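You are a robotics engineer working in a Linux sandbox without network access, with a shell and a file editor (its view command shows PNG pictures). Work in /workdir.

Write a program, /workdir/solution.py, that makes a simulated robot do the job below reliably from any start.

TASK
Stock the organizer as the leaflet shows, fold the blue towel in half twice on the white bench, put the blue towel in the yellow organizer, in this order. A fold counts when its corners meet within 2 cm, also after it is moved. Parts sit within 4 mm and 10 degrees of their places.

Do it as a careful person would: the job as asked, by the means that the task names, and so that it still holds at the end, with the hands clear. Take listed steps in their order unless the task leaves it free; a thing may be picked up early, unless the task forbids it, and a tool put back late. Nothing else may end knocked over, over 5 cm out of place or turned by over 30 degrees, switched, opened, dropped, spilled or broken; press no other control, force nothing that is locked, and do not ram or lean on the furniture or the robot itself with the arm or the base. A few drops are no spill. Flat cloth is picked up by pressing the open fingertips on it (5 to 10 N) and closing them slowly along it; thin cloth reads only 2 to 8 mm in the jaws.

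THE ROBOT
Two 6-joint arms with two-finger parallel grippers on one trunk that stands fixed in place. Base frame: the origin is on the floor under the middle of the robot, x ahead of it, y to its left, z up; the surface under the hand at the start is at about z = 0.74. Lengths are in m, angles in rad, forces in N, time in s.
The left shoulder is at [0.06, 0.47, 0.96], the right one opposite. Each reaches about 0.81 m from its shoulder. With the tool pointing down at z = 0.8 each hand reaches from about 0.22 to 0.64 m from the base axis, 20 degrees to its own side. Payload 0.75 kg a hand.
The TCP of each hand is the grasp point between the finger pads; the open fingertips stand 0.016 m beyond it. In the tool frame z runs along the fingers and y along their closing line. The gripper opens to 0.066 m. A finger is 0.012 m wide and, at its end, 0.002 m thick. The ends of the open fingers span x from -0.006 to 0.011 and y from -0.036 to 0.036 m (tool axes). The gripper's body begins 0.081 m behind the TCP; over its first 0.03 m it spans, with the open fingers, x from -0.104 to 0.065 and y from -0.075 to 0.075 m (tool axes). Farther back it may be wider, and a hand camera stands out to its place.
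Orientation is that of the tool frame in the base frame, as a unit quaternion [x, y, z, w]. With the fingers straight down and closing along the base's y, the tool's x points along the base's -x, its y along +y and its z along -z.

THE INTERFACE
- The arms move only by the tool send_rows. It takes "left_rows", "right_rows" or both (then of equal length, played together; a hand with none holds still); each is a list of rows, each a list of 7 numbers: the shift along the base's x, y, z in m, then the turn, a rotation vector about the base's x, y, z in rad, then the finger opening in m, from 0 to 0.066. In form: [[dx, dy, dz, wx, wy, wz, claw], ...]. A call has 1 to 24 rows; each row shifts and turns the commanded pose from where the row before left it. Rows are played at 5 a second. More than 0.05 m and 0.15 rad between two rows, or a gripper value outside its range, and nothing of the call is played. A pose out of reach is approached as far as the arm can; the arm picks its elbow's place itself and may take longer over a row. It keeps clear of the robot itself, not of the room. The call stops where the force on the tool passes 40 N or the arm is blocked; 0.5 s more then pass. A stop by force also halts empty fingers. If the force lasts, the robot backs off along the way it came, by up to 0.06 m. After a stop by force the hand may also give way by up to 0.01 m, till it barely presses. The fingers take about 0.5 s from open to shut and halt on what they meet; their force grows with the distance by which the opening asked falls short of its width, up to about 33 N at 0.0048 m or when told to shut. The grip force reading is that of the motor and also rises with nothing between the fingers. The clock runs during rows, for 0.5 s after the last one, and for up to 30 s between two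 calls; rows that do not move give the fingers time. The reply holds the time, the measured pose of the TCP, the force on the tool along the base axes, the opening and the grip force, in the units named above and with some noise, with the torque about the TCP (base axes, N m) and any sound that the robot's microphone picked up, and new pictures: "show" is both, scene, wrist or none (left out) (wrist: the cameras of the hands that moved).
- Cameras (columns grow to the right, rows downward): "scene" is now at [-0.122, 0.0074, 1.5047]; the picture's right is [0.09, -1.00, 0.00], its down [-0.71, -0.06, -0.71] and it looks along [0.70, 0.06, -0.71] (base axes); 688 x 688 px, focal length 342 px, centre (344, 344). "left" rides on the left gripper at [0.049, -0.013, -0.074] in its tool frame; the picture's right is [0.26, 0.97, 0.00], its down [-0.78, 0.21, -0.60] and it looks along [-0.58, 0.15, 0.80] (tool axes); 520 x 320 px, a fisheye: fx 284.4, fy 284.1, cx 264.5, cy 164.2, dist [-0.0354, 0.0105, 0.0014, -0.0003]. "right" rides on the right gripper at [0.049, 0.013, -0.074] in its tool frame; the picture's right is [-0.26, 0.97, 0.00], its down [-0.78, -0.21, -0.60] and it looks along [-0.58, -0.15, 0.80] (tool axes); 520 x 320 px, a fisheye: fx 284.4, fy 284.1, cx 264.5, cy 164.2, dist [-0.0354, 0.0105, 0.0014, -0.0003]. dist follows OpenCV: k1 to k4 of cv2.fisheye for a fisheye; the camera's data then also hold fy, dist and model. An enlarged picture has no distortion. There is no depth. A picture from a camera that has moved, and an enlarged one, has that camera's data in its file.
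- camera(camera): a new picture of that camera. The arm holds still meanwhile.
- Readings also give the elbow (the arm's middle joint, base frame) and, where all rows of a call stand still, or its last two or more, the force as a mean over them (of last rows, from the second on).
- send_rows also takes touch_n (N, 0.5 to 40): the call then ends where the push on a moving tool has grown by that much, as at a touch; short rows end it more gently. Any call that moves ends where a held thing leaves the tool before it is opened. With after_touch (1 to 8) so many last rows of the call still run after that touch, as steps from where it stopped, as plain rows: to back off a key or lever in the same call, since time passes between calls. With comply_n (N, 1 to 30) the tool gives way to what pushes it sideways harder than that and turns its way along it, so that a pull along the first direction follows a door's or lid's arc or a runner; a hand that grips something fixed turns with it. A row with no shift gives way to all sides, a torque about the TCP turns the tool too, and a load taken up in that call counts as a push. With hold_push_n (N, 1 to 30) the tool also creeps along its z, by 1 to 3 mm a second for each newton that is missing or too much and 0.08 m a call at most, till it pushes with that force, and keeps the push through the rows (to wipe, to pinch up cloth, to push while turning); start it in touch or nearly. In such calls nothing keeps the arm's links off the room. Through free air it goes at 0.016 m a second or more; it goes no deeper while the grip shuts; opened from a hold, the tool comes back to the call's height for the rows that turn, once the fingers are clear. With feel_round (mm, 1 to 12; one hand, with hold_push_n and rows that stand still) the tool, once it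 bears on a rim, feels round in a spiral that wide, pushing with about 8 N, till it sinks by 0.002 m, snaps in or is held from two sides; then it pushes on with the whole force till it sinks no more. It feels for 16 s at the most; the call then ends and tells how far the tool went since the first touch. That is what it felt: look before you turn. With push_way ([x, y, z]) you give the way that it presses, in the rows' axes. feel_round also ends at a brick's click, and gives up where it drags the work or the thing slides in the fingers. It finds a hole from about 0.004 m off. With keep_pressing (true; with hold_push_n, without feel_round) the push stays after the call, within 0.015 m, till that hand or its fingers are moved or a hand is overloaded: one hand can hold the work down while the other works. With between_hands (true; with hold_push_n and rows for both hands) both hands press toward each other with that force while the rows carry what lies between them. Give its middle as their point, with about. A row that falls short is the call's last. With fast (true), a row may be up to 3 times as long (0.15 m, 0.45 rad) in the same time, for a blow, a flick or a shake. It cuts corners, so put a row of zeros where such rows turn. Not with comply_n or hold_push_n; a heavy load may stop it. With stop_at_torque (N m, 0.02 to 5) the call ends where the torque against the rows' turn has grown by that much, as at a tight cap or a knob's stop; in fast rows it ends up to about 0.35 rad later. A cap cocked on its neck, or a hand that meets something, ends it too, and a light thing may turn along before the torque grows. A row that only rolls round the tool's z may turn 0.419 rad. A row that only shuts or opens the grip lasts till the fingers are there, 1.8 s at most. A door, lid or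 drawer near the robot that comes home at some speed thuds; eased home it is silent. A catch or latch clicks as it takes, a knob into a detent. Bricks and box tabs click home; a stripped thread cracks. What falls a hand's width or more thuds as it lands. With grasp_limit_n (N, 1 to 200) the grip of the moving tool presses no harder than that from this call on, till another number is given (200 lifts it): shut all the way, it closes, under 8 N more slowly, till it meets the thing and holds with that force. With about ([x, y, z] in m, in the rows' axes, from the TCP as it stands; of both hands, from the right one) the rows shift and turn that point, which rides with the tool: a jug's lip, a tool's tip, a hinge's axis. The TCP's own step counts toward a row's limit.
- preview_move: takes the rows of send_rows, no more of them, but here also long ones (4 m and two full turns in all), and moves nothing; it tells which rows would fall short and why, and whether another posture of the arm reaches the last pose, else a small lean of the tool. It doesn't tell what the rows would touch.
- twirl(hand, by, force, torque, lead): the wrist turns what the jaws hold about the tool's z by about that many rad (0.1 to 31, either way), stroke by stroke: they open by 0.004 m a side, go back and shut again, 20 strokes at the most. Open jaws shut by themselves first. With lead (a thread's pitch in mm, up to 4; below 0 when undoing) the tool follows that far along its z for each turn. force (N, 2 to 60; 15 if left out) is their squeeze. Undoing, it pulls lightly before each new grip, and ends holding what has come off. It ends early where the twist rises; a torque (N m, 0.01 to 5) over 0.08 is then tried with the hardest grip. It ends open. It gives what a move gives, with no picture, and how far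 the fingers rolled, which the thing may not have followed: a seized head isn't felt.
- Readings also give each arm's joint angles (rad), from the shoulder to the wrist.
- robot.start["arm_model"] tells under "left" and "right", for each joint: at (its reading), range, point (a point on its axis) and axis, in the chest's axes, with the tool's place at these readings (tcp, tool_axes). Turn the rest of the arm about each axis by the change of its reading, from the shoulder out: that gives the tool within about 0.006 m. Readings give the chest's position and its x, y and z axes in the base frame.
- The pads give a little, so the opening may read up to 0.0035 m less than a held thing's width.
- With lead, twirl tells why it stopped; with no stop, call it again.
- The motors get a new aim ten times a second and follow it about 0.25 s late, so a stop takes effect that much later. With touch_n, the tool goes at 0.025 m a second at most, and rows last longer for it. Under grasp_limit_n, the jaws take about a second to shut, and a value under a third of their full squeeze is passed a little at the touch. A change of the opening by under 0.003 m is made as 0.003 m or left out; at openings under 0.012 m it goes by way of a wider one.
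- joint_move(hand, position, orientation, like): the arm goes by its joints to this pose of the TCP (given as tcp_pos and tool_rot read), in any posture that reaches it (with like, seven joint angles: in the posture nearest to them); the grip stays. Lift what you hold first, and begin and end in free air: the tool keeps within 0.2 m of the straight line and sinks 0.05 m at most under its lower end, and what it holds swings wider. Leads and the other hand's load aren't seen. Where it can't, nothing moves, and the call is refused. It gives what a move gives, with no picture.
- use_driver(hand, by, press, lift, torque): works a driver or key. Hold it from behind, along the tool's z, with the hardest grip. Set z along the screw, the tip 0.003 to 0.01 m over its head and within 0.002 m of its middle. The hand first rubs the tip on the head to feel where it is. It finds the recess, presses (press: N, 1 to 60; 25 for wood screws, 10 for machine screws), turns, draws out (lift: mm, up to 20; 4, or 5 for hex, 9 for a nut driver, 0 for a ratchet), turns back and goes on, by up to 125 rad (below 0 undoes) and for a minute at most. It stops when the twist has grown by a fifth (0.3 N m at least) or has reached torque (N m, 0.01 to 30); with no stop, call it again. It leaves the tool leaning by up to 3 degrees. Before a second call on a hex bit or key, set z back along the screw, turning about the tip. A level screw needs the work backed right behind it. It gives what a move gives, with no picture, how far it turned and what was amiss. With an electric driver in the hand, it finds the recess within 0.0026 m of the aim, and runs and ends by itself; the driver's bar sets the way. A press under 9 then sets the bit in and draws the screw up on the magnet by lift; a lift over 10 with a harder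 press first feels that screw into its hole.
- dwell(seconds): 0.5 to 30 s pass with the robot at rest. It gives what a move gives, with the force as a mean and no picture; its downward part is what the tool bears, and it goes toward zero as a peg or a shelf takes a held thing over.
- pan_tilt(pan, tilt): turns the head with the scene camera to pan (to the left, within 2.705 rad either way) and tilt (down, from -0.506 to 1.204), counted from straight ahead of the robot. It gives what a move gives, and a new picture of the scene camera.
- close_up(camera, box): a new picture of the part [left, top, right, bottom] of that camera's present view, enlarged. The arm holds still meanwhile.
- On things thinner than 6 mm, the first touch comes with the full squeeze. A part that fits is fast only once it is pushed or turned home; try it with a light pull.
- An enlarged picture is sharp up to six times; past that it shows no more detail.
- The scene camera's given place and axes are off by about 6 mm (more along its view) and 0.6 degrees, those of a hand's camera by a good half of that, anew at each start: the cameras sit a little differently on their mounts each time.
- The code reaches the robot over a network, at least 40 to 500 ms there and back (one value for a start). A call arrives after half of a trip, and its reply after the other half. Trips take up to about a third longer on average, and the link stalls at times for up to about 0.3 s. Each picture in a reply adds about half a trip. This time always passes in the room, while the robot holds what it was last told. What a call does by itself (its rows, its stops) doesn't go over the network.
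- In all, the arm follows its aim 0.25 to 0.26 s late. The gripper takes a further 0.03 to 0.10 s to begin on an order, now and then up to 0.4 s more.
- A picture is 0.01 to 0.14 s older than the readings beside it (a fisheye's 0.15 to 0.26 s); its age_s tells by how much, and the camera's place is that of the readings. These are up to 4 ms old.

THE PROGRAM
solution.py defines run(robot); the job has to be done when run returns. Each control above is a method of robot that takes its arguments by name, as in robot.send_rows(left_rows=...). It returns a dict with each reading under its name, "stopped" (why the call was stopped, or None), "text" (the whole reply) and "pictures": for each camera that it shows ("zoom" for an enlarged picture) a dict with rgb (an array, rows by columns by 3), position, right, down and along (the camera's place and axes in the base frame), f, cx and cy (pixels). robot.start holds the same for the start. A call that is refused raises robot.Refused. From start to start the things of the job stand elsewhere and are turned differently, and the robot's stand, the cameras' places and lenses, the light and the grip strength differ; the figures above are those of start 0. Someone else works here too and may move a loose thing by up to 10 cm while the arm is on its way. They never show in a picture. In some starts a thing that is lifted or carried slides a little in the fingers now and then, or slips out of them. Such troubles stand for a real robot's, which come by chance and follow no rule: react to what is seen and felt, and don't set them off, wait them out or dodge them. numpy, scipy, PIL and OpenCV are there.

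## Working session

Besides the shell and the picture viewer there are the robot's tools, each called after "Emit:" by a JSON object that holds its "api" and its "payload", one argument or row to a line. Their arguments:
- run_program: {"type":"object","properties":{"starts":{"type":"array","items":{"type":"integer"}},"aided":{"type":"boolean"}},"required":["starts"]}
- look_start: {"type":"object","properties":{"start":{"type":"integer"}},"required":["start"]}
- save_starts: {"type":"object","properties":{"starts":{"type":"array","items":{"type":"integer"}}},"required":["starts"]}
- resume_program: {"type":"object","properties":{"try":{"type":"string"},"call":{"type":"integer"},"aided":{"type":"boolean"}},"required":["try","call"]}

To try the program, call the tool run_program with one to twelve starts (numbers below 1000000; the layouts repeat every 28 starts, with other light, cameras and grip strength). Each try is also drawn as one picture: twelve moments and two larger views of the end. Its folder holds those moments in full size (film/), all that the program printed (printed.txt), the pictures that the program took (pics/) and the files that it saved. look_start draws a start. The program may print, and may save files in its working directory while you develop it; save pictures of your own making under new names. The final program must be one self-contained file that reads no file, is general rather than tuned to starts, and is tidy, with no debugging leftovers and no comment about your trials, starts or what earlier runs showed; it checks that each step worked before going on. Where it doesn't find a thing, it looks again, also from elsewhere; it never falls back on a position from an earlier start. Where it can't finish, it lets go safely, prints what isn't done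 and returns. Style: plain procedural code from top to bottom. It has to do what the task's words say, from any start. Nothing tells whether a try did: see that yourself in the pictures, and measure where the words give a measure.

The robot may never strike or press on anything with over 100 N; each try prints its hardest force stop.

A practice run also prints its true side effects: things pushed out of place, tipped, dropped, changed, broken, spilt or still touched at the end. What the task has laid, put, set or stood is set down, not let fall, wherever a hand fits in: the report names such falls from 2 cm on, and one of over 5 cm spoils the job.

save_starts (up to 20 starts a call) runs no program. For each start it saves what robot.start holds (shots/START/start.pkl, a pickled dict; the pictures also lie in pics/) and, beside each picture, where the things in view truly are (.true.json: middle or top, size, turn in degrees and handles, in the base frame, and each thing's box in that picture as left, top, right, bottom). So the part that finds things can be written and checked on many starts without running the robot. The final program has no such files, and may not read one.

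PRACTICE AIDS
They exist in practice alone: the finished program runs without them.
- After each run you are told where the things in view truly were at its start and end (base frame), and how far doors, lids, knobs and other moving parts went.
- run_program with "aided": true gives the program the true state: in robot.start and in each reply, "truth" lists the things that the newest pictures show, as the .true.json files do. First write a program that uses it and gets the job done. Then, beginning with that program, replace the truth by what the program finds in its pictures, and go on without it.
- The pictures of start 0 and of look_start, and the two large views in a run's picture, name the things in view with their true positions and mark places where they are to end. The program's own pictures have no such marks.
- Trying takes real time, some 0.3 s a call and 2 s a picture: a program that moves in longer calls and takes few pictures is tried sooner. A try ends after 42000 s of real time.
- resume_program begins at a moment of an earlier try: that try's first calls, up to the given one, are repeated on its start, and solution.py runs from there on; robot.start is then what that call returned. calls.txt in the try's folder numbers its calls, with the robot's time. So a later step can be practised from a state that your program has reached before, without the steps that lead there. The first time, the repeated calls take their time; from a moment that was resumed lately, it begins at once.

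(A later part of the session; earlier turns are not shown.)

View /workdir/runs/128_start1026/film.png

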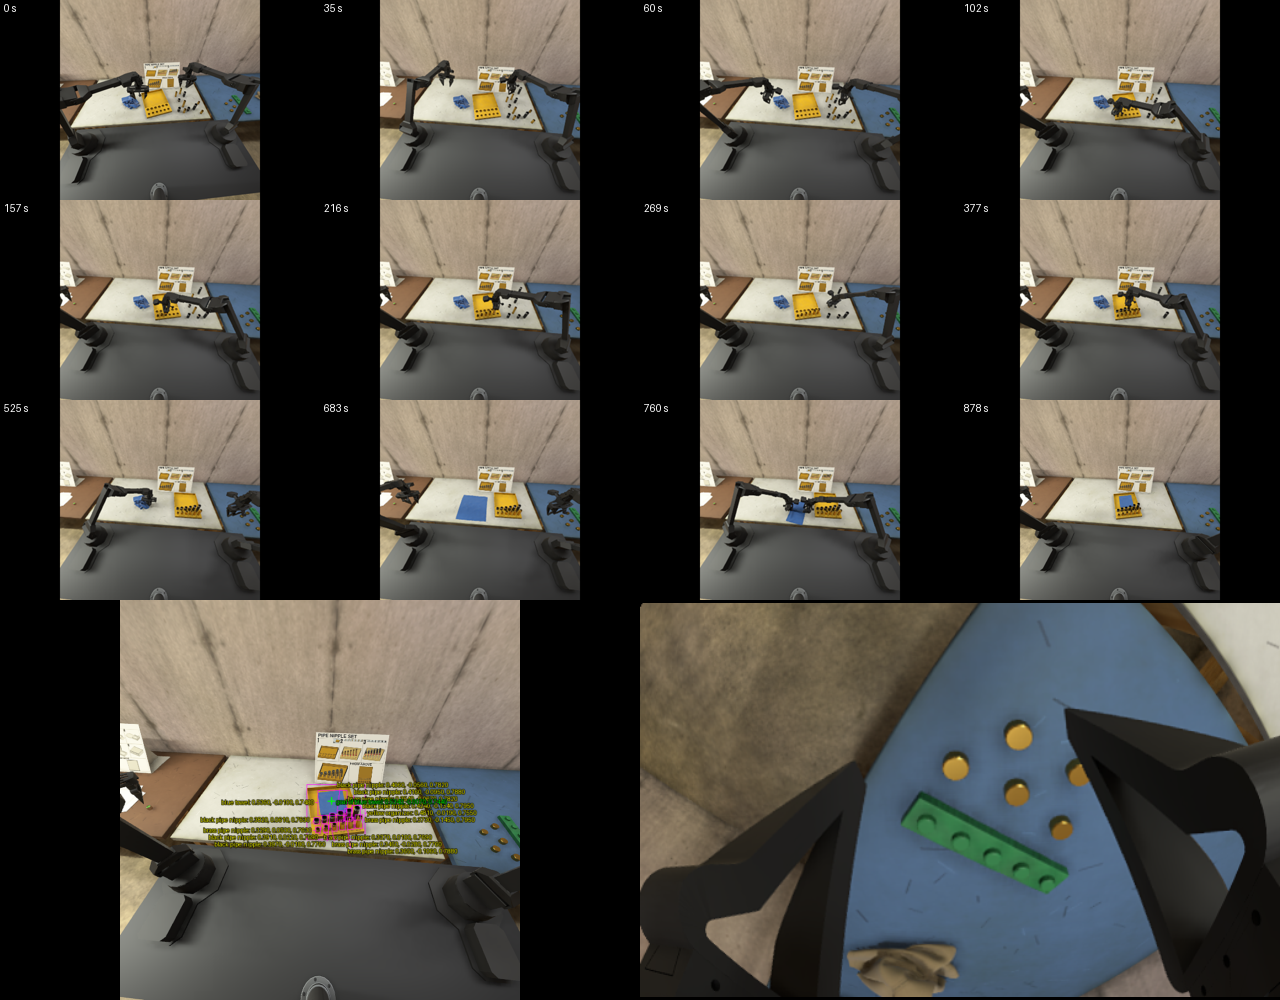

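Emit:
{"api": "run_program", "payload": {
  "starts": [2001,2004,2007,2010,2013,2016,2019,2022,2025,2028]
}}

```text
start 2001: the program ran to its end; ended at 1402 s after 781 calls; force stops 4, the hardest at 40 N; side effects: none; picture: runs/129_start2001/film.png
truly, at the start (base frame, m): yellow organizer middle [0.549, 0.049, 0.755], turned -84.0 degrees; brass pipe nipple middle [0.365, -0.392, 0.759], turned 3.0 degrees; brass pipe nipple middle [0.513, -0.13, 0.765], turned 133.0 degrees; brass pipe nipple middle [0.489, -0.4, 0.772], turned 91.0 degrees; brass pipe nipple middle [0.67, -0.443, 0.778], turned -31.0 degrees; brass pipe nipple middle [0.747, -0.384, 0.784], turned -51.0 degrees; brass pipe nipple middle [0.493, -0.271, 0.791], turned -124.0 degrees; black pipe nipple middle [0.405, -0.346, 0.759], turned -92.0 degrees; black pipe nipple middle [0.545, -0.246, 0.765], turned -73.0 degrees; black pipe nipple middle [0.44, -0.393, 0.772], turned 69.0 degrees; black pipe nipple middle [0.525, -0.454, 0.778], turned -175.0 degrees; black pipe nipple middle [0.716, -0.497, 0.784], turned 145.0 degrees; black pipe nipple middle [0.569, -0.393, 0.791], turned 28.0 degrees; blue towel middle [0.618, 0.347, 0.758], its own corners [[0.585, 0.332, 0.741], [0.546, 0.269, 0.761], [0.642, 0.232, 0.741], [0.716, 0.419, 0.741]], 31% lying open; white bench top [0.695, 0.115, 0.74], turned -90.0 degrees; yellow organizer top [0.604, 0.055, 0.744], turned -84.0 degrees
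truly, at the end (base frame, m): yellow organizer middle [0.559, 0.042, 0.755], turned -84.0 degrees; brass pipe nipple middle [0.415, 0.126, 0.763], turned -46.0 degrees; brass pipe nipple middle [0.419, 0.087, 0.769], turned 167.0 degrees; brass pipe nipple middle [0.424, 0.047, 0.776], turned 179.0 degrees; brass pipe nipple middle [0.429, 0.007, 0.782], turned 34.0 degrees; brass pipe nipple middle [0.434, -0.032, 0.788], turned 13.0 degrees; brass pipe nipple middle [0.438, -0.072, 0.795], turned -100.0 degrees; black pipe nipple middle [0.468, 0.132, 0.763], turned 61.0 degrees; black pipe nipple middle [0.472, 0.092, 0.769], turned -39.0 degrees; black pipe nipple middle [0.476, 0.052, 0.776], turned -106.0 degrees; black pipe nipple middle [0.482, 0.012, 0.782], turned -130.0 degrees; black pipe nipple middle [0.487, -0.027, 0.788], turned -118.0 degrees; black pipe nipple middle [0.491, -0.067, 0.795], turned 100.0 degrees; blue towel middle [0.616, 0.054, 0.748], its own corners [[0.688, 0.131, 0.747], [0.689, 0.127, 0.746], [0.689, 0.122, 0.745], [0.687, 0.132, 0.748]], 26% lying open; white bench top [0.695, 0.115, 0.74], turned -90.0 degrees; yellow organizer top [0.613, 0.047, 0.744], turned -84.0 degrees
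Done.

start 2004: the program ran to its end; ended at 2523 s after 1267 calls; force stops 7, the hardest at 55 N; side effects: none; picture: runs/129_start2004/film.png
truly, at the start (base frame, m): yellow organizer middle [0.472, -0.039, 0.755], turned -99.0 degrees; brass pipe nipple middle [0.404, -0.455, 0.759], turned -66.0 degrees; brass pipe nipple middle [0.362, -0.373, 0.765], turned -37.0 degrees; brass pipe nipple middle [0.59, -0.23, 0.772], turned -61.0 degrees; brass pipe nipple middle [0.308, -0.487, 0.778], turned -114.0 degrees; brass pipe nipple middle [0.642, -0.365, 0.784], turned -71.0 degrees; brass pipe nipple middle [0.465, -0.274, 0.791], turned -105.0 degrees; black pipe nipple middle [0.556, -0.338, 0.759], turned -79.0 degrees; black pipe nipple middle [0.725, -0.43, 0.765], turned 18.0 degrees; black pipe nipple middle [0.464, -0.343, 0.772], turned 131.0 degrees; black pipe nipple middle [0.572, -0.293, 0.778], turned -89.0 degrees; black pipe nipple middle [0.387, -0.249, 0.784], turned 20.0 degrees; black pipe nipple middle [0.615, -0.485, 0.791], turned 90.0 degrees; blue towel middle [0.504, 0.294, 0.758], its own corners [[0.478, 0.269, 0.741], [0.473, 0.203, 0.769], [0.556, 0.189, 0.779], [0.536, 0.41, 0.741]], 29% lying open; white bench top [0.595, 0.115, 0.74], turned -90.0 degrees; yellow organizer top [0.527, -0.047, 0.744], turned -99.0 degrees
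truly, at the end (base frame, m): yellow organizer middle [0.485, -0.041, 0.755], turned -99.0 degrees; brass pipe nipple middle [0.368, 0.078, 0.763], turned -37.0 degrees; brass pipe nipple middle [0.362, 0.038, 0.769], turned 18.0 degrees; brass pipe nipple middle [0.355, -0.001, 0.776], turned -75.0 degrees; brass pipe nipple middle [0.351, -0.041, 0.782], turned -30.0 degrees; brass pipe nipple middle [0.344, -0.081, 0.788], turned -19.0 degrees; brass pipe nipple middle [0.338, -0.12, 0.795], turned -44.0 degrees; black pipe nipple middle [0.421, 0.069, 0.763], turned -69.0 degrees; black pipe nipple middle [0.416, 0.029, 0.769], turned 106.0 degrees; black pipe nipple middle [0.407, -0.01, 0.776], turned -170.0 degrees; black pipe nipple middle [0.402, -0.05, 0.782], turned -26.0 degrees; black pipe nipple middle [0.395, -0.087, 0.788], turned 52.0 degrees; black pipe nipple middle [0.39, -0.128, 0.795], turned 163.0 degrees; blue towel middle [0.55, -0.053, 0.748], its own corners [[0.641, 0.001, 0.757], [0.639, -0.001, 0.754], [0.643, -0.008, 0.745], [0.628, -0.018, 0.75]], 27% lying open; white bench top [0.595, 0.115, 0.74], turned -90.0 degrees; yellow organizer top [0.539, -0.05, 0.744], turned -99.0 degrees
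Done.

start 2007: the program ran to its end; ended at 835 s after 529 calls; force stops 1, the hardest at 40 N; side effects: none; picture: runs/129_start2007/film.png
truly, at the start (base frame, m): yellow organizer middle [0.466, -0.025, 0.755], turned -69.0 degrees; brass pipe nipple middle [0.405, -0.323, 0.759], turned 126.0 degrees; brass pipe nipple middle [0.639, -0.422, 0.765], turned -168.0 degrees; brass pipe nipple middle [0.544, -0.369, 0.772], turned -47.0 degrees; brass pipe nipple middle [0.592, -0.33, 0.778], turned -37.0 degrees; brass pipe nipple middle [0.65, -0.275, 0.784], turned -105.0 degrees; brass pipe nipple middle [0.559, -0.272, 0.791], turned -109.0 degrees; black pipe nipple middle [0.48, -0.322, 0.759], turned -106.0 degrees; black pipe nipple middle [0.314, -0.308, 0.765], turned 71.0 degrees; black pipe nipple middle [0.475, -0.259, 0.772], turned -101.0 degrees; black pipe nipple middle [0.423, -0.443, 0.778], turned -174.0 degrees; black pipe nipple middle [0.283, -0.362, 0.784], turned 152.0 degrees; black pipe nipple middle [0.458, -0.395, 0.791], turned -93.0 degrees; blue towel middle [0.461, 0.38, 0.754], its own corners [[0.424, 0.381, 0.741], [0.399, 0.301, 0.763], [0.48, 0.252, 0.741], [0.554, 0.499, 0.741]], 36% lying open; white bench top [0.595, 0.115, 0.74], turned -90.0 degrees; yellow organizer top [0.518, -0.005, 0.744], turned -69.0 degrees
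truly, at the end (base frame, m): yellow organizer middle [0.476, -0.019, 0.755], turned -72.0 degrees; brass pipe nipple middle [0.318, 0.034, 0.763], turned 163.0 degrees; brass pipe nipple middle [0.33, -0.004, 0.769], turned -55.0 degrees; brass pipe nipple middle [0.342, -0.042, 0.776], turned 39.0 degrees; brass pipe nipple middle [0.354, -0.08, 0.782], turned 18.0 degrees; brass pipe nipple middle [0.369, -0.118, 0.788], turned -28.0 degrees; brass pipe nipple middle [0.38, -0.156, 0.795], turned -25.0 degrees; black pipe nipple middle [0.369, 0.053, 0.763], turned 27.0 degrees; black pipe nipple middle [0.382, 0.013, 0.769], turned 109.0 degrees; black pipe nipple middle [0.393, -0.026, 0.776], turned -46.0 degrees; black pipe nipple middle [0.405, -0.064, 0.782], turned -129.0 degrees; black pipe nipple middle [0.418, -0.102, 0.788], turned -179.0 degrees; black pipe nipple middle [0.429, -0.141, 0.795], turned -22.0 degrees; blue towel middle [0.528, 0.006, 0.748], its own corners [[0.594, 0.088, 0.745], [0.586, 0.093, 0.749], [0.585, 0.093, 0.747], [0.59, 0.094, 0.745]], 27% lying open; white bench top [0.595, 0.115, 0.74], turned -90.0 degrees; yellow organizer top [0.528, -0.003, 0.744], turned -72.0 degrees
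Done.

start 2010: the program ran to its end; ended at 2071 s after 1245 calls; force stops 3, the hardest at 43 N; side effects: none; picture: runs/129_start2010/film.png
truly, at the start (base frame, m): yellow organizer middle [0.457, -0.026, 0.755], turned -95.0 degrees; brass pipe nipple middle [0.712, -0.309, 0.759], turned -102.0 degrees; brass pipe nipple middle [0.316, -0.495, 0.765], turned 118.0 degrees; brass pipe nipple middle [0.35, -0.444, 0.772], turned 72.0 degrees; brass pipe nipple middle [0.456, -0.237, 0.778], turned -153.0 degrees; brass pipe nipple middle [0.492, -0.283, 0.784], turned -78.0 degrees; brass pipe nipple middle [0.574, -0.227, 0.791], turned -122.0 degrees; black pipe nipple middle [0.447, -0.407, 0.759], turned 11.0 degrees; black pipe nipple middle [0.505, -0.386, 0.765], turned -130.0 degrees; black pipe nipple middle [0.387, -0.237, 0.772], turned 162.0 degrees; black pipe nipple middle [0.296, -0.257, 0.778], turned 66.0 degrees; black pipe nipple middle [0.283, -0.201, 0.784], turned -82.0 degrees; black pipe nipple middle [0.322, -0.366, 0.791], turned 84.0 degrees; blue towel middle [0.5, 0.263, 0.756], its own corners [[0.46, 0.259, 0.741], [0.441, 0.189, 0.762], [0.537, 0.128, 0.741], [0.585, 0.398, 0.741]], 38% lying open; white bench top [0.595, 0.115, 0.74], turned -90.0 degrees; yellow organizer top [0.511, -0.031, 0.744], turned -95.0 degrees
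truly, at the end (base frame, m): yellow organizer middle [0.465, -0.025, 0.755], turned -95.0 degrees; brass pipe nipple middle [0.34, 0.085, 0.763], turned -52.0 degrees; brass pipe nipple middle [0.336, 0.045, 0.769], turned 168.0 degrees; brass pipe nipple middle [0.333, 0.006, 0.776], turned 160.0 degrees; brass pipe nipple middle [0.331, -0.034, 0.782], turned -154.0 degrees; brass pipe nipple middle [0.328, -0.075, 0.788], turned -17.0 degrees; brass pipe nipple middle [0.325, -0.114, 0.795], turned -70.0 degrees; black pipe nipple middle [0.393, 0.08, 0.763], turned 58.0 degrees; black pipe nipple middle [0.39, 0.04, 0.769], turned -65.0 degrees; black pipe nipple middle [0.386, 0.001, 0.776], turned -137.0 degrees; black pipe nipple middle [0.385, -0.04, 0.782], turned 54.0 degrees; black pipe nipple middle [0.381, -0.079, 0.788], turned -46.0 degrees; black pipe nipple middle [0.377, -0.119, 0.795], turned 134.0 degrees; blue towel middle [0.518, -0.028, 0.748], its own corners [[0.603, 0.03, 0.746], [0.599, 0.034, 0.746], [0.602, 0.032, 0.758], [0.605, 0.028, 0.745]], 26% lying open; white bench top [0.595, 0.115, 0.74], turned -90.0 degrees; yellow organizer top [0.52, -0.03, 0.744], turned -95.0 degrees
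Done.

start 2013: the program ran to its end; ended at 8147 s after 3155 calls; force stops 5, the hardest at 60 N; side effects: none; picture: runs/129_start2013/film.png
truly, at the start (base frame, m): yellow organizer middle [0.53, -0.144, 0.755], turned -100.0 degrees; brass pipe nipple middle [0.335, -0.524, 0.759], turned -93.0 degrees; brass pipe nipple middle [0.743, -0.368, 0.765], turned -29.0 degrees; brass pipe nipple middle [0.417, -0.329, 0.772], turned -162.0 degrees; brass pipe nipple middle [0.426, -0.448, 0.778], turned -57.0 degrees; brass pipe nipple middle [0.588, -0.437, 0.784], turned -84.0 degrees; brass pipe nipple middle [0.547, -0.381, 0.791], turned -74.0 degrees; black pipe nipple middle [0.42, -0.533, 0.759], turned 27.0 degrees; black pipe nipple middle [0.701, -0.537, 0.765], turned 62.0 degrees; black pipe nipple middle [0.483, -0.501, 0.772], turned 161.0 degrees; black pipe nipple middle [0.364, -0.339, 0.778], turned 164.0 degrees; black pipe nipple middle [0.623, -0.493, 0.784], turned 89.0 degrees; black pipe nipple middle [0.651, -0.337, 0.791], turned 3.0 degrees; blue towel middle [0.576, 0.317, 0.756], its own corners [[0.541, 0.28, 0.741], [0.53, 0.22, 0.763], [0.619, 0.203, 0.741], [0.64, 0.454, 0.741]], 34% lying open; white bench top [0.645, 0.065, 0.74], turned -90.0 degrees; yellow organizer top [0.584, -0.154, 0.744], turned -100.0 degrees
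truly, at the end (base frame, m): yellow organizer middle [0.551, -0.079, 0.755], turned -94.0 degrees; brass pipe nipple middle [0.431, 0.035, 0.773], turned -33.0 degrees; brass pipe nipple middle [0.42, -0.021, 0.777], turned -142.0 degrees; brass pipe nipple middle [0.416, -0.054, 0.777], turned -105.0 degrees; brass pipe nipple middle [0.416, -0.091, 0.782], turned 7.0 degrees; brass pipe nipple middle [0.413, -0.129, 0.788], turned -11.0 degrees; brass pipe nipple middle [0.411, -0.17, 0.795], turned 25.0 degrees; black pipe nipple middle [0.476, 0.025, 0.763], turned 94.0 degrees; black pipe nipple middle [0.475, -0.015, 0.769], turned 128.0 degrees; black pipe nipple middle [0.364, -0.086, 0.772], turned -139.0 degrees; black pipe nipple middle [0.47, -0.094, 0.782], turned -149.0 degrees; black pipe nipple middle [0.468, -0.134, 0.788], turned 166.0 degrees; black pipe nipple middle [0.456, -0.181, 0.796], turned 75.0 degrees; blue towel middle [0.519, 0.106, 0.755], its own corners [[0.582, 0.047, 0.741], [0.603, 0.097, 0.759], [0.425, 0.147, 0.741], [0.357, 0.156, 0.756]], 28% lying open; white bench top [0.645, 0.065, 0.74], turned -90.0 degrees; yellow organizer top [0.605, -0.083, 0.744], turned -94.0 degrees
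Not done: the 1.5 in brass nipple is not in its hole; the 2 in brass nipple is not in its hole; the 2.5 in brass nipple is not in its hole; the 3 in brass nipple is not in its hole; the 3.5 in brass nipple is not in its hole; the 4 in brass nipple is not in its hole; the 1.5 in black nipple is not in its hole; the 2 in black nipple is not in its hole; the 2.5 in black nipple is not in its hole; the 3 in black nipple is not in its hole; the 3.5 in black nipple is not in its hole; the 4 in black nipple is not in its hole; the towel does not lie folded in the organizer; the organizer is not back in its place.

start 2016: the program ran to its end; ended at 1095 s after 647 calls; force stops 7, the hardest at 40 N; side effects: none; picture: runs/129_start2016/film.png
truly, at the start (base frame, m): yellow organizer middle [0.462, 0.026, 0.755], turned -81.0 degrees; brass pipe nipple middle [0.318, -0.196, 0.759], turned -177.0 degrees; brass pipe nipple middle [0.632, -0.241, 0.765], turned 127.0 degrees; brass pipe nipple middle [0.553, -0.187, 0.772], turned 106.0 degrees; brass pipe nipple middle [0.576, -0.286, 0.778], turned -31.0 degrees; brass pipe nipple middle [0.661, -0.173, 0.784], turned -54.0 degrees; brass pipe nipple middle [0.437, -0.28, 0.791], turned -87.0 degrees; black pipe nipple middle [0.552, -0.35, 0.759], turned -84.0 degrees; black pipe nipple middle [0.343, -0.355, 0.765], turned -179.0 degrees; black pipe nipple middle [0.451, -0.177, 0.772], turned -65.0 degrees; black pipe nipple middle [0.296, -0.278, 0.778], turned 66.0 degrees; black pipe nipple middle [0.35, -0.257, 0.784], turned 119.0 degrees; black pipe nipple middle [0.504, -0.215, 0.791], turned 176.0 degrees; blue towel middle [0.475, 0.37, 0.755], its own corners [[0.439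, 0.372, 0.741], [0.402, 0.289, 0.764], [0.508, 0.243, 0.741], [0.585, 0.467, 0.741]], 36% lying open; white bench top [0.595, 0.215, 0.74], turned -90.0 degrees; yellow organizer top [0.516, 0.034, 0.744], turned -81.0 degrees
truly, at the end (base frame, m): yellow organizer middle [0.477, 0.013, 0.755], turned -83.0 degrees; brass pipe nipple middle [0.331, 0.093, 0.763], turned -113.0 degrees; brass pipe nipple middle [0.336, 0.054, 0.769], turned 158.0 degrees; brass pipe nipple middle [0.341, 0.014, 0.776], turned 170.0 degrees; brass pipe nipple middle [0.349, -0.025, 0.782], turned 34.0 degrees; brass pipe nipple middle [0.354, -0.065, 0.788], turned 5.0 degrees; brass pipe nipple middle [0.359, -0.104, 0.795], turned -28.0 degrees; black pipe nipple middle [0.384, 0.1, 0.763], turned -49.0 degrees; black pipe nipple middle [0.389, 0.062, 0.769], turned 41.0 degrees; black pipe nipple middle [0.394, 0.021, 0.776], turned 27.0 degrees; black pipe nipple middle [0.401, -0.019, 0.782], turned 108.0 degrees; black pipe nipple middle [0.405, -0.058, 0.788], turned -175.0 degrees; black pipe nipple middle [0.411, -0.098, 0.795], turned -143.0 degrees; blue towel middle [0.536, 0.019, 0.748], its own corners [[0.61, 0.094, 0.745], [0.604, 0.098, 0.752], [0.604, 0.097, 0.751], [0.607, 0.096, 0.746]], 27% lying open; white bench top [0.595, 0.215, 0.74], turned -90.0 degrees; yellow organizer top [0.531, 0.02, 0.744], turned -83.0 degrees
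Done.

start 2019: the program ran to its end; ended at 3959 s after 2068 calls; force stops 10, the hardest at 48 N; side effects: none; picture: runs/129_start2019/film.png
truly, at the start (base frame, m): yellow organizer middle [0.454, 0.026, 0.755], turned -97.0 degrees; brass pipe nipple middle [0.612, -0.342, 0.759], turned -51.0 degrees; brass pipe nipple middle [0.526, -0.206, 0.765], turned -89.0 degrees; brass pipe nipple middle [0.437, -0.463, 0.772], turned 41.0 degrees; brass pipe nipple middle [0.469, -0.266, 0.778], turned -14.0 degrees; brass pipe nipple middle [0.562, -0.349, 0.784], turned -77.0 degrees; brass pipe nipple middle [0.322, -0.283, 0.791], turned -83.0 degrees; black pipe nipple middle [0.282, -0.424, 0.759], turned -104.0 degrees; black pipe nipple middle [0.622, -0.466, 0.765], turned -30.0 degrees; black pipe nipple middle [0.497, -0.488, 0.772], turned 43.0 degrees; black pipe nipple middle [0.578, -0.289, 0.778], turned 92.0 degrees; black pipe nipple middle [0.479, -0.374, 0.784], turned -3.0 degrees; black pipe nipple middle [0.708, -0.414, 0.791], turned 74.0 degrees; blue towel middle [0.442, 0.368, 0.759], its own corners [[0.412, 0.347, 0.741], [0.407, 0.279, 0.771], [0.415, 0.29, 0.766], [0.476, 0.482, 0.741]], 27% lying open; white bench top [0.595, 0.115, 0.74], turned -90.0 degrees; yellow organizer top [0.508, 0.019, 0.744], turned -97.0 degrees
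truly, at the end (base frame, m): yellow organizer middle [0.462, 0.025, 0.755], turned -97.0 degrees; brass pipe nipple middle [0.34, 0.138, 0.763], turned -9.0 degrees; brass pipe nipple middle [0.335, 0.099, 0.769], turned -57.0 degrees; brass pipe nipple middle [0.331, 0.059, 0.776], turned 103.0 degrees; brass pipe nipple middle [0.328, 0.019, 0.782], turned 16.0 degrees; brass pipe nipple middle [0.324, -0.021, 0.788], turned -20.0 degrees; brass pipe nipple middle [0.32, -0.06, 0.795], turned -45.0 degrees; black pipe nipple middle [0.393, 0.132, 0.763], turned -100.0 degrees; black pipe nipple middle [0.388, 0.093, 0.769], turned 24.0 degrees; black pipe nipple middle [0.383, 0.053, 0.776], turned 120.0 degrees; black pipe nipple middle [0.38, 0.014, 0.782], turned 29.0 degrees; black pipe nipple middle [0.377, -0.026, 0.788], turned 51.0 degrees; black pipe nipple middle [0.372, -0.067, 0.795], turned 150.0 degrees; blue towel middle [0.513, 0.019, 0.748], its own corners [[0.596, 0.079, 0.746], [0.599, 0.082, 0.751], [0.6, 0.083, 0.752], [0.599, 0.078, 0.745]], 27% lying open; white bench top [0.595, 0.115, 0.74], turned -90.0 degrees; yellow organizer top [0.517, 0.019, 0.744], turned -97.0 degrees
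Done.

start 2022: the program ran to its end; ended at 8094 s after 4648 calls; force stops 4, the hardest at 40 N; side effects: none; picture: runs/129_start2022/film.png
truly, at the start (base frame, m): yellow organizer middle [0.545, 0.011, 0.755], turned 4.0 degrees; brass pipe nipple middle [0.48, -0.306, 0.759], turned -107.0 degrees; brass pipe nipple middle [0.571, -0.476, 0.765], turned 33.0 degrees; brass pipe nipple middle [0.42, -0.244, 0.772], turned 158.0 degrees; brass pipe nipple middle [0.664, -0.391, 0.778], turned -115.0 degrees; brass pipe nipple middle [0.544, -0.302, 0.784], turned -59.0 degrees; brass pipe nipple middle [0.573, -0.247, 0.791], turned -77.0 degrees; black pipe nipple middle [0.694, -0.209, 0.759], turned 169.0 degrees; black pipe nipple middle [0.39, -0.454, 0.765], turned 31.0 degrees; black pipe nipple middle [0.612, -0.393, 0.772], turned -93.0 degrees; black pipe nipple middle [0.657, -0.459, 0.778], turned -100.0 degrees; black pipe nipple middle [0.497, -0.37, 0.784], turned 50.0 degrees; black pipe nipple middle [0.487, -0.462, 0.791], turned -159.0 degrees; blue towel middle [0.6, 0.361, 0.758], its own corners [[0.577, 0.347, 0.741], [0.552, 0.28, 0.76], [0.653, 0.236, 0.741], [0.686, 0.464, 0.741]], 31% lying open; white bench top [0.695, 0.115, 0.74], turned -90.0 degrees; yellow organizer top [0.541, 0.066, 0.744], turned 4.0 degrees
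truly, at the end (base frame, m): yellow organizer middle [0.565, -0.004, 0.755], turned -3.0 degrees; brass pipe nipple middle [0.459, -0.133, 0.763], turned -94.0 degrees; brass pipe nipple middle [0.499, -0.135, 0.769], turned 49.0 degrees; brass pipe nipple middle [0.539, -0.137, 0.776], turned 133.0 degrees; brass pipe nipple middle [0.579, -0.139, 0.782], turned -113.0 degrees; brass pipe nipple middle [0.618, -0.141, 0.788], turned -50.0 degrees; brass pipe nipple middle [0.656, -0.143, 0.795], turned -100.0 degrees; black pipe nipple middle [0.46, -0.078, 0.763], turned -127.0 degrees; black pipe nipple middle [0.502, -0.082, 0.769], turned 42.0 degrees; black pipe nipple middle [0.541, -0.084, 0.776], turned -96.0 degrees; black pipe nipple middle [0.58, -0.086, 0.782], turned -87.0 degrees; black pipe nipple middle [0.621, -0.088, 0.788], turned -84.0 degrees; black pipe nipple middle [0.661, -0.09, 0.795], turned -25.0 degrees; blue towel middle [0.553, 0.228, 0.747], its own corners [[0.429, 0.174, 0.766], [0.367, 0.29, 0.741], [0.684, 0.377, 0.742], [0.648, 0.19, 0.745]], 60% lying open; white bench top [0.695, 0.115, 0.74], turned -90.0 degrees; yellow organizer top [0.567, 0.051, 0.744], turned -3.0 degrees
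Not done: the 2 in brass nipple is not in its hole; the 2.5 in brass nipple is not in its hole; the 3 in brass nipple is not in its hole; the 3.5 in brass nipple is not in its hole; the 4 in brass nipple is not in its hole; the towel does not lie folded in the organizer.

start 2025: the program ran to its end; ended at 2949 s after 1752 calls; force stops 3, the hardest at 40 N; side effects: none; picture: runs/129_start2025/film.png
truly, at the start (base frame, m): yellow organizer middle [0.57, 0.001, 0.755], turned -18.0 degrees; brass pipe nipple middle [0.788, -0.382, 0.759], turned -65.0 degrees; brass pipe nipple middle [0.569, -0.362, 0.765], turned 12.0 degrees; brass pipe nipple middle [0.571, -0.408, 0.772], turned -169.0 degrees; brass pipe nipple middle [0.44, -0.252, 0.778], turned 138.0 degrees; brass pipe nipple middle [0.658, -0.392, 0.784], turned -126.0 degrees; brass pipe nipple middle [0.497, -0.302, 0.791], turned -124.0 degrees; black pipe nipple middle [0.505, -0.496, 0.759], turned -162.0 degrees; black pipe nipple middle [0.494, -0.236, 0.765], turned 21.0 degrees; black pipe nipple middle [0.427, -0.348, 0.772], turned -81.0 degrees; black pipe nipple middle [0.725, -0.249, 0.778], turned 43.0 degrees; black pipe nipple middle [0.658, -0.45, 0.784], turned 101.0 degrees; black pipe nipple middle [0.617, -0.306, 0.791], turned -48.0 degrees; blue towel middle [0.629, 0.344, 0.758], its own corners [[0.595, 0.34, 0.741], [0.569, 0.258, 0.757], [0.699, 0.232, 0.741], [0.683, 0.446, 0.741]], 30% lying open; white bench top [0.695, 0.115, 0.74], turned -90.0 degrees; yellow organizer top [0.588, 0.054, 0.744], turned -18.0 degrees
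truly, at the end (base frame, m): yellow organizer middle [0.592, -0.02, 0.755], turned -19.0 degrees; brass pipe nipple middle [0.455, -0.115, 0.763], turned 35.0 degrees; brass pipe nipple middle [0.493, -0.128, 0.769], turned -23.0 degrees; brass pipe nipple middle [0.531, -0.141, 0.776], turned -149.0 degrees; brass pipe nipple middle [0.569, -0.154, 0.782], turned 99.0 degrees; brass pipe nipple middle [0.607, -0.166, 0.788], turned -61.0 degrees; brass pipe nipple middle [0.642, -0.179, 0.795], turned -135.0 degrees; black pipe nipple middle [0.472, -0.064, 0.763], turned -101.0 degrees; black pipe nipple middle [0.51, -0.078, 0.769], turned -35.0 degrees; black pipe nipple middle [0.548, -0.091, 0.776], turned -80.0 degrees; black pipe nipple middle [0.586, -0.103, 0.782], turned 8.0 degrees; black pipe nipple middle [0.622, -0.116, 0.788], turned 114.0 degrees; black pipe nipple middle [0.662, -0.129, 0.795], turned -137.0 degrees; blue towel middle [0.614, 0.039, 0.748], its own corners [[0.709, 0.085, 0.754], [0.711, 0.079, 0.753], [0.712, 0.07, 0.745], [0.702, 0.076, 0.76]], 27% lying open; white bench top [0.695, 0.115, 0.74], turned -90.0 degrees; yellow organizer top [0.61, 0.033, 0.744], turned -19.0 degrees
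Done.

start 2028: the program ran to its end; ended at 941 s after 552 calls; force stops 6, the hardest at 40 N; side effects: none; picture: runs/129_start2028/film.png
truly, at the start (base frame, m): yellow organizer middle [0.459, -0.084, 0.755], turned -95.0 degrees; brass pipe nipple middle [0.671, -0.399, 0.759], turned 128.0 degrees; brass pipe nipple middle [0.304, -0.294, 0.765], turned -163.0 degrees; brass pipe nipple middle [0.319, -0.397, 0.772], turned 149.0 degrees; brass pipe nipple middle [0.302, -0.356, 0.778], turned 168.0 degrees; brass pipe nipple middle [0.416, -0.379, 0.784], turned -76.0 degrees; brass pipe nipple middle [0.492, -0.333, 0.791], turned -111.0 degrees; black pipe nipple middle [0.582, -0.305, 0.759], turned 69.0 degrees; black pipe nipple middle [0.573, -0.368, 0.765], turned 86.0 degrees; black pipe nipple middle [0.511, -0.403, 0.772], turned -117.0 degrees; black pipe nipple middle [0.356, -0.338, 0.778], turned 159.0 degrees; black pipe nipple middle [0.365, -0.274, 0.784], turned -2.0 degrees; black pipe nipple middle [0.657, -0.3, 0.791], turned 154.0 degrees; blue towel middle [0.5, 0.29, 0.758], its own corners [[0.466, 0.292, 0.741], [0.405, 0.236, 0.757], [0.446, 0.253, 0.756], [0.604, 0.379, 0.741]], 27% lying open; white bench top [0.595, 0.115, 0.74], turned -90.0 degrees; yellow organizer top [0.514, -0.09, 0.744], turned -95.0 degrees
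truly, at the end (base frame, m): yellow organizer middle [0.469, -0.084, 0.755], turned -96.0 degrees; brass pipe nipple middle [0.345, 0.029, 0.763], turned -175.0 degrees; brass pipe nipple middle [0.341, -0.011, 0.769], turned -125.0 degrees; brass pipe nipple middle [0.337, -0.051, 0.776], turned 123.0 degrees; brass pipe nipple middle [0.335, -0.091, 0.782], turned -152.0 degrees; brass pipe nipple middle [0.331, -0.131, 0.788], turned -21.0 degrees; brass pipe nipple middle [0.327, -0.17, 0.795], turned -56.0 degrees; black pipe nipple middle [0.398, 0.023, 0.763], turned 83.0 degrees; black pipe nipple middle [0.395, -0.017, 0.769], turned 144.0 degrees; black pipe nipple middle [0.39, -0.056, 0.776], turned -49.0 degrees; black pipe nipple middle [0.386, -0.095, 0.782], turned 163.0 degrees; black pipe nipple middle [0.384, -0.136, 0.788], turned 25.0 degrees; black pipe nipple middle [0.38, -0.174, 0.795], turned -153.0 degrees; blue towel middle [0.522, -0.087, 0.748], its own corners [[0.606, -0.028, 0.749], [0.61, -0.036, 0.745], [0.608, -0.029, 0.745], [0.607, -0.029, 0.747]], 26% lying open; white bench top [0.595, 0.115, 0.74], turned -90.0 degrees; yellow organizer top [0.523, -0.09, 0.744], turned -96.0 degrees
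Done.
```

```bash
cd /workdir; cp solution.py dev/sol_129.py; for s in 2013 2022 2004; do echo == $s; cat runs/129_start$s/printed.txt | cut -c1-200; ls runs/129_start$s/pics | wc -l; ls runs/129_start$s/film; done; head -5 runs/129_start2013/calls.txt; ls runs/129_start2013/pics | tail -5
```

```text
== 2013
Not done: the 1.5 in brass nipple is not in its hole; the 2 in brass nipple is not in its hole; the 2.5 in brass nipple is not in its hole; the 3 in brass nipple is not in its hole; the 3.5 in brass n
2824
00_0s.png
01_120s.png
02_322s.png
03_774s.png
04_1210s.png
05_1846s.png
06_3001s.png
07_3694s.png
08_4555s.png
09_5598s.png
10_6888s.png
11_8147s.png
== 2022
Not done: the 2 in brass nipple is not in its hole; the 2.5 in brass nipple is not in its hole; the 3 in brass nipple is not in its hole; the 3.5 in brass nipple is not in its hole; the 4 in brass nip
1652
00_0s.png
01_104s.png
02_402s.png
03_808s.png
04_1229s.png
05_1867s.png
06_2831s.png
07_3481s.png
08_4280s.png
09_5258s.png
10_7165s.png
11_8094s.png
== 2004
Done.
468
00_0s.png
01_53s.png
02_137s.png
03_220s.png
04_344s.png
05_660s.png
06_813s.png
07_1122s.png
08_1381s.png
09_1704s.png
10_2327s.png
11_2523s.png
1 3.9 s send_rows
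2 5.2 s pan_tilt
3 5.7 s close_up
4 6.1 s close_up
5 6.5 s close_up
997_zoom.png
998_zoom.json
998_zoom.png
999_zoom.json
999_zoom.png
```

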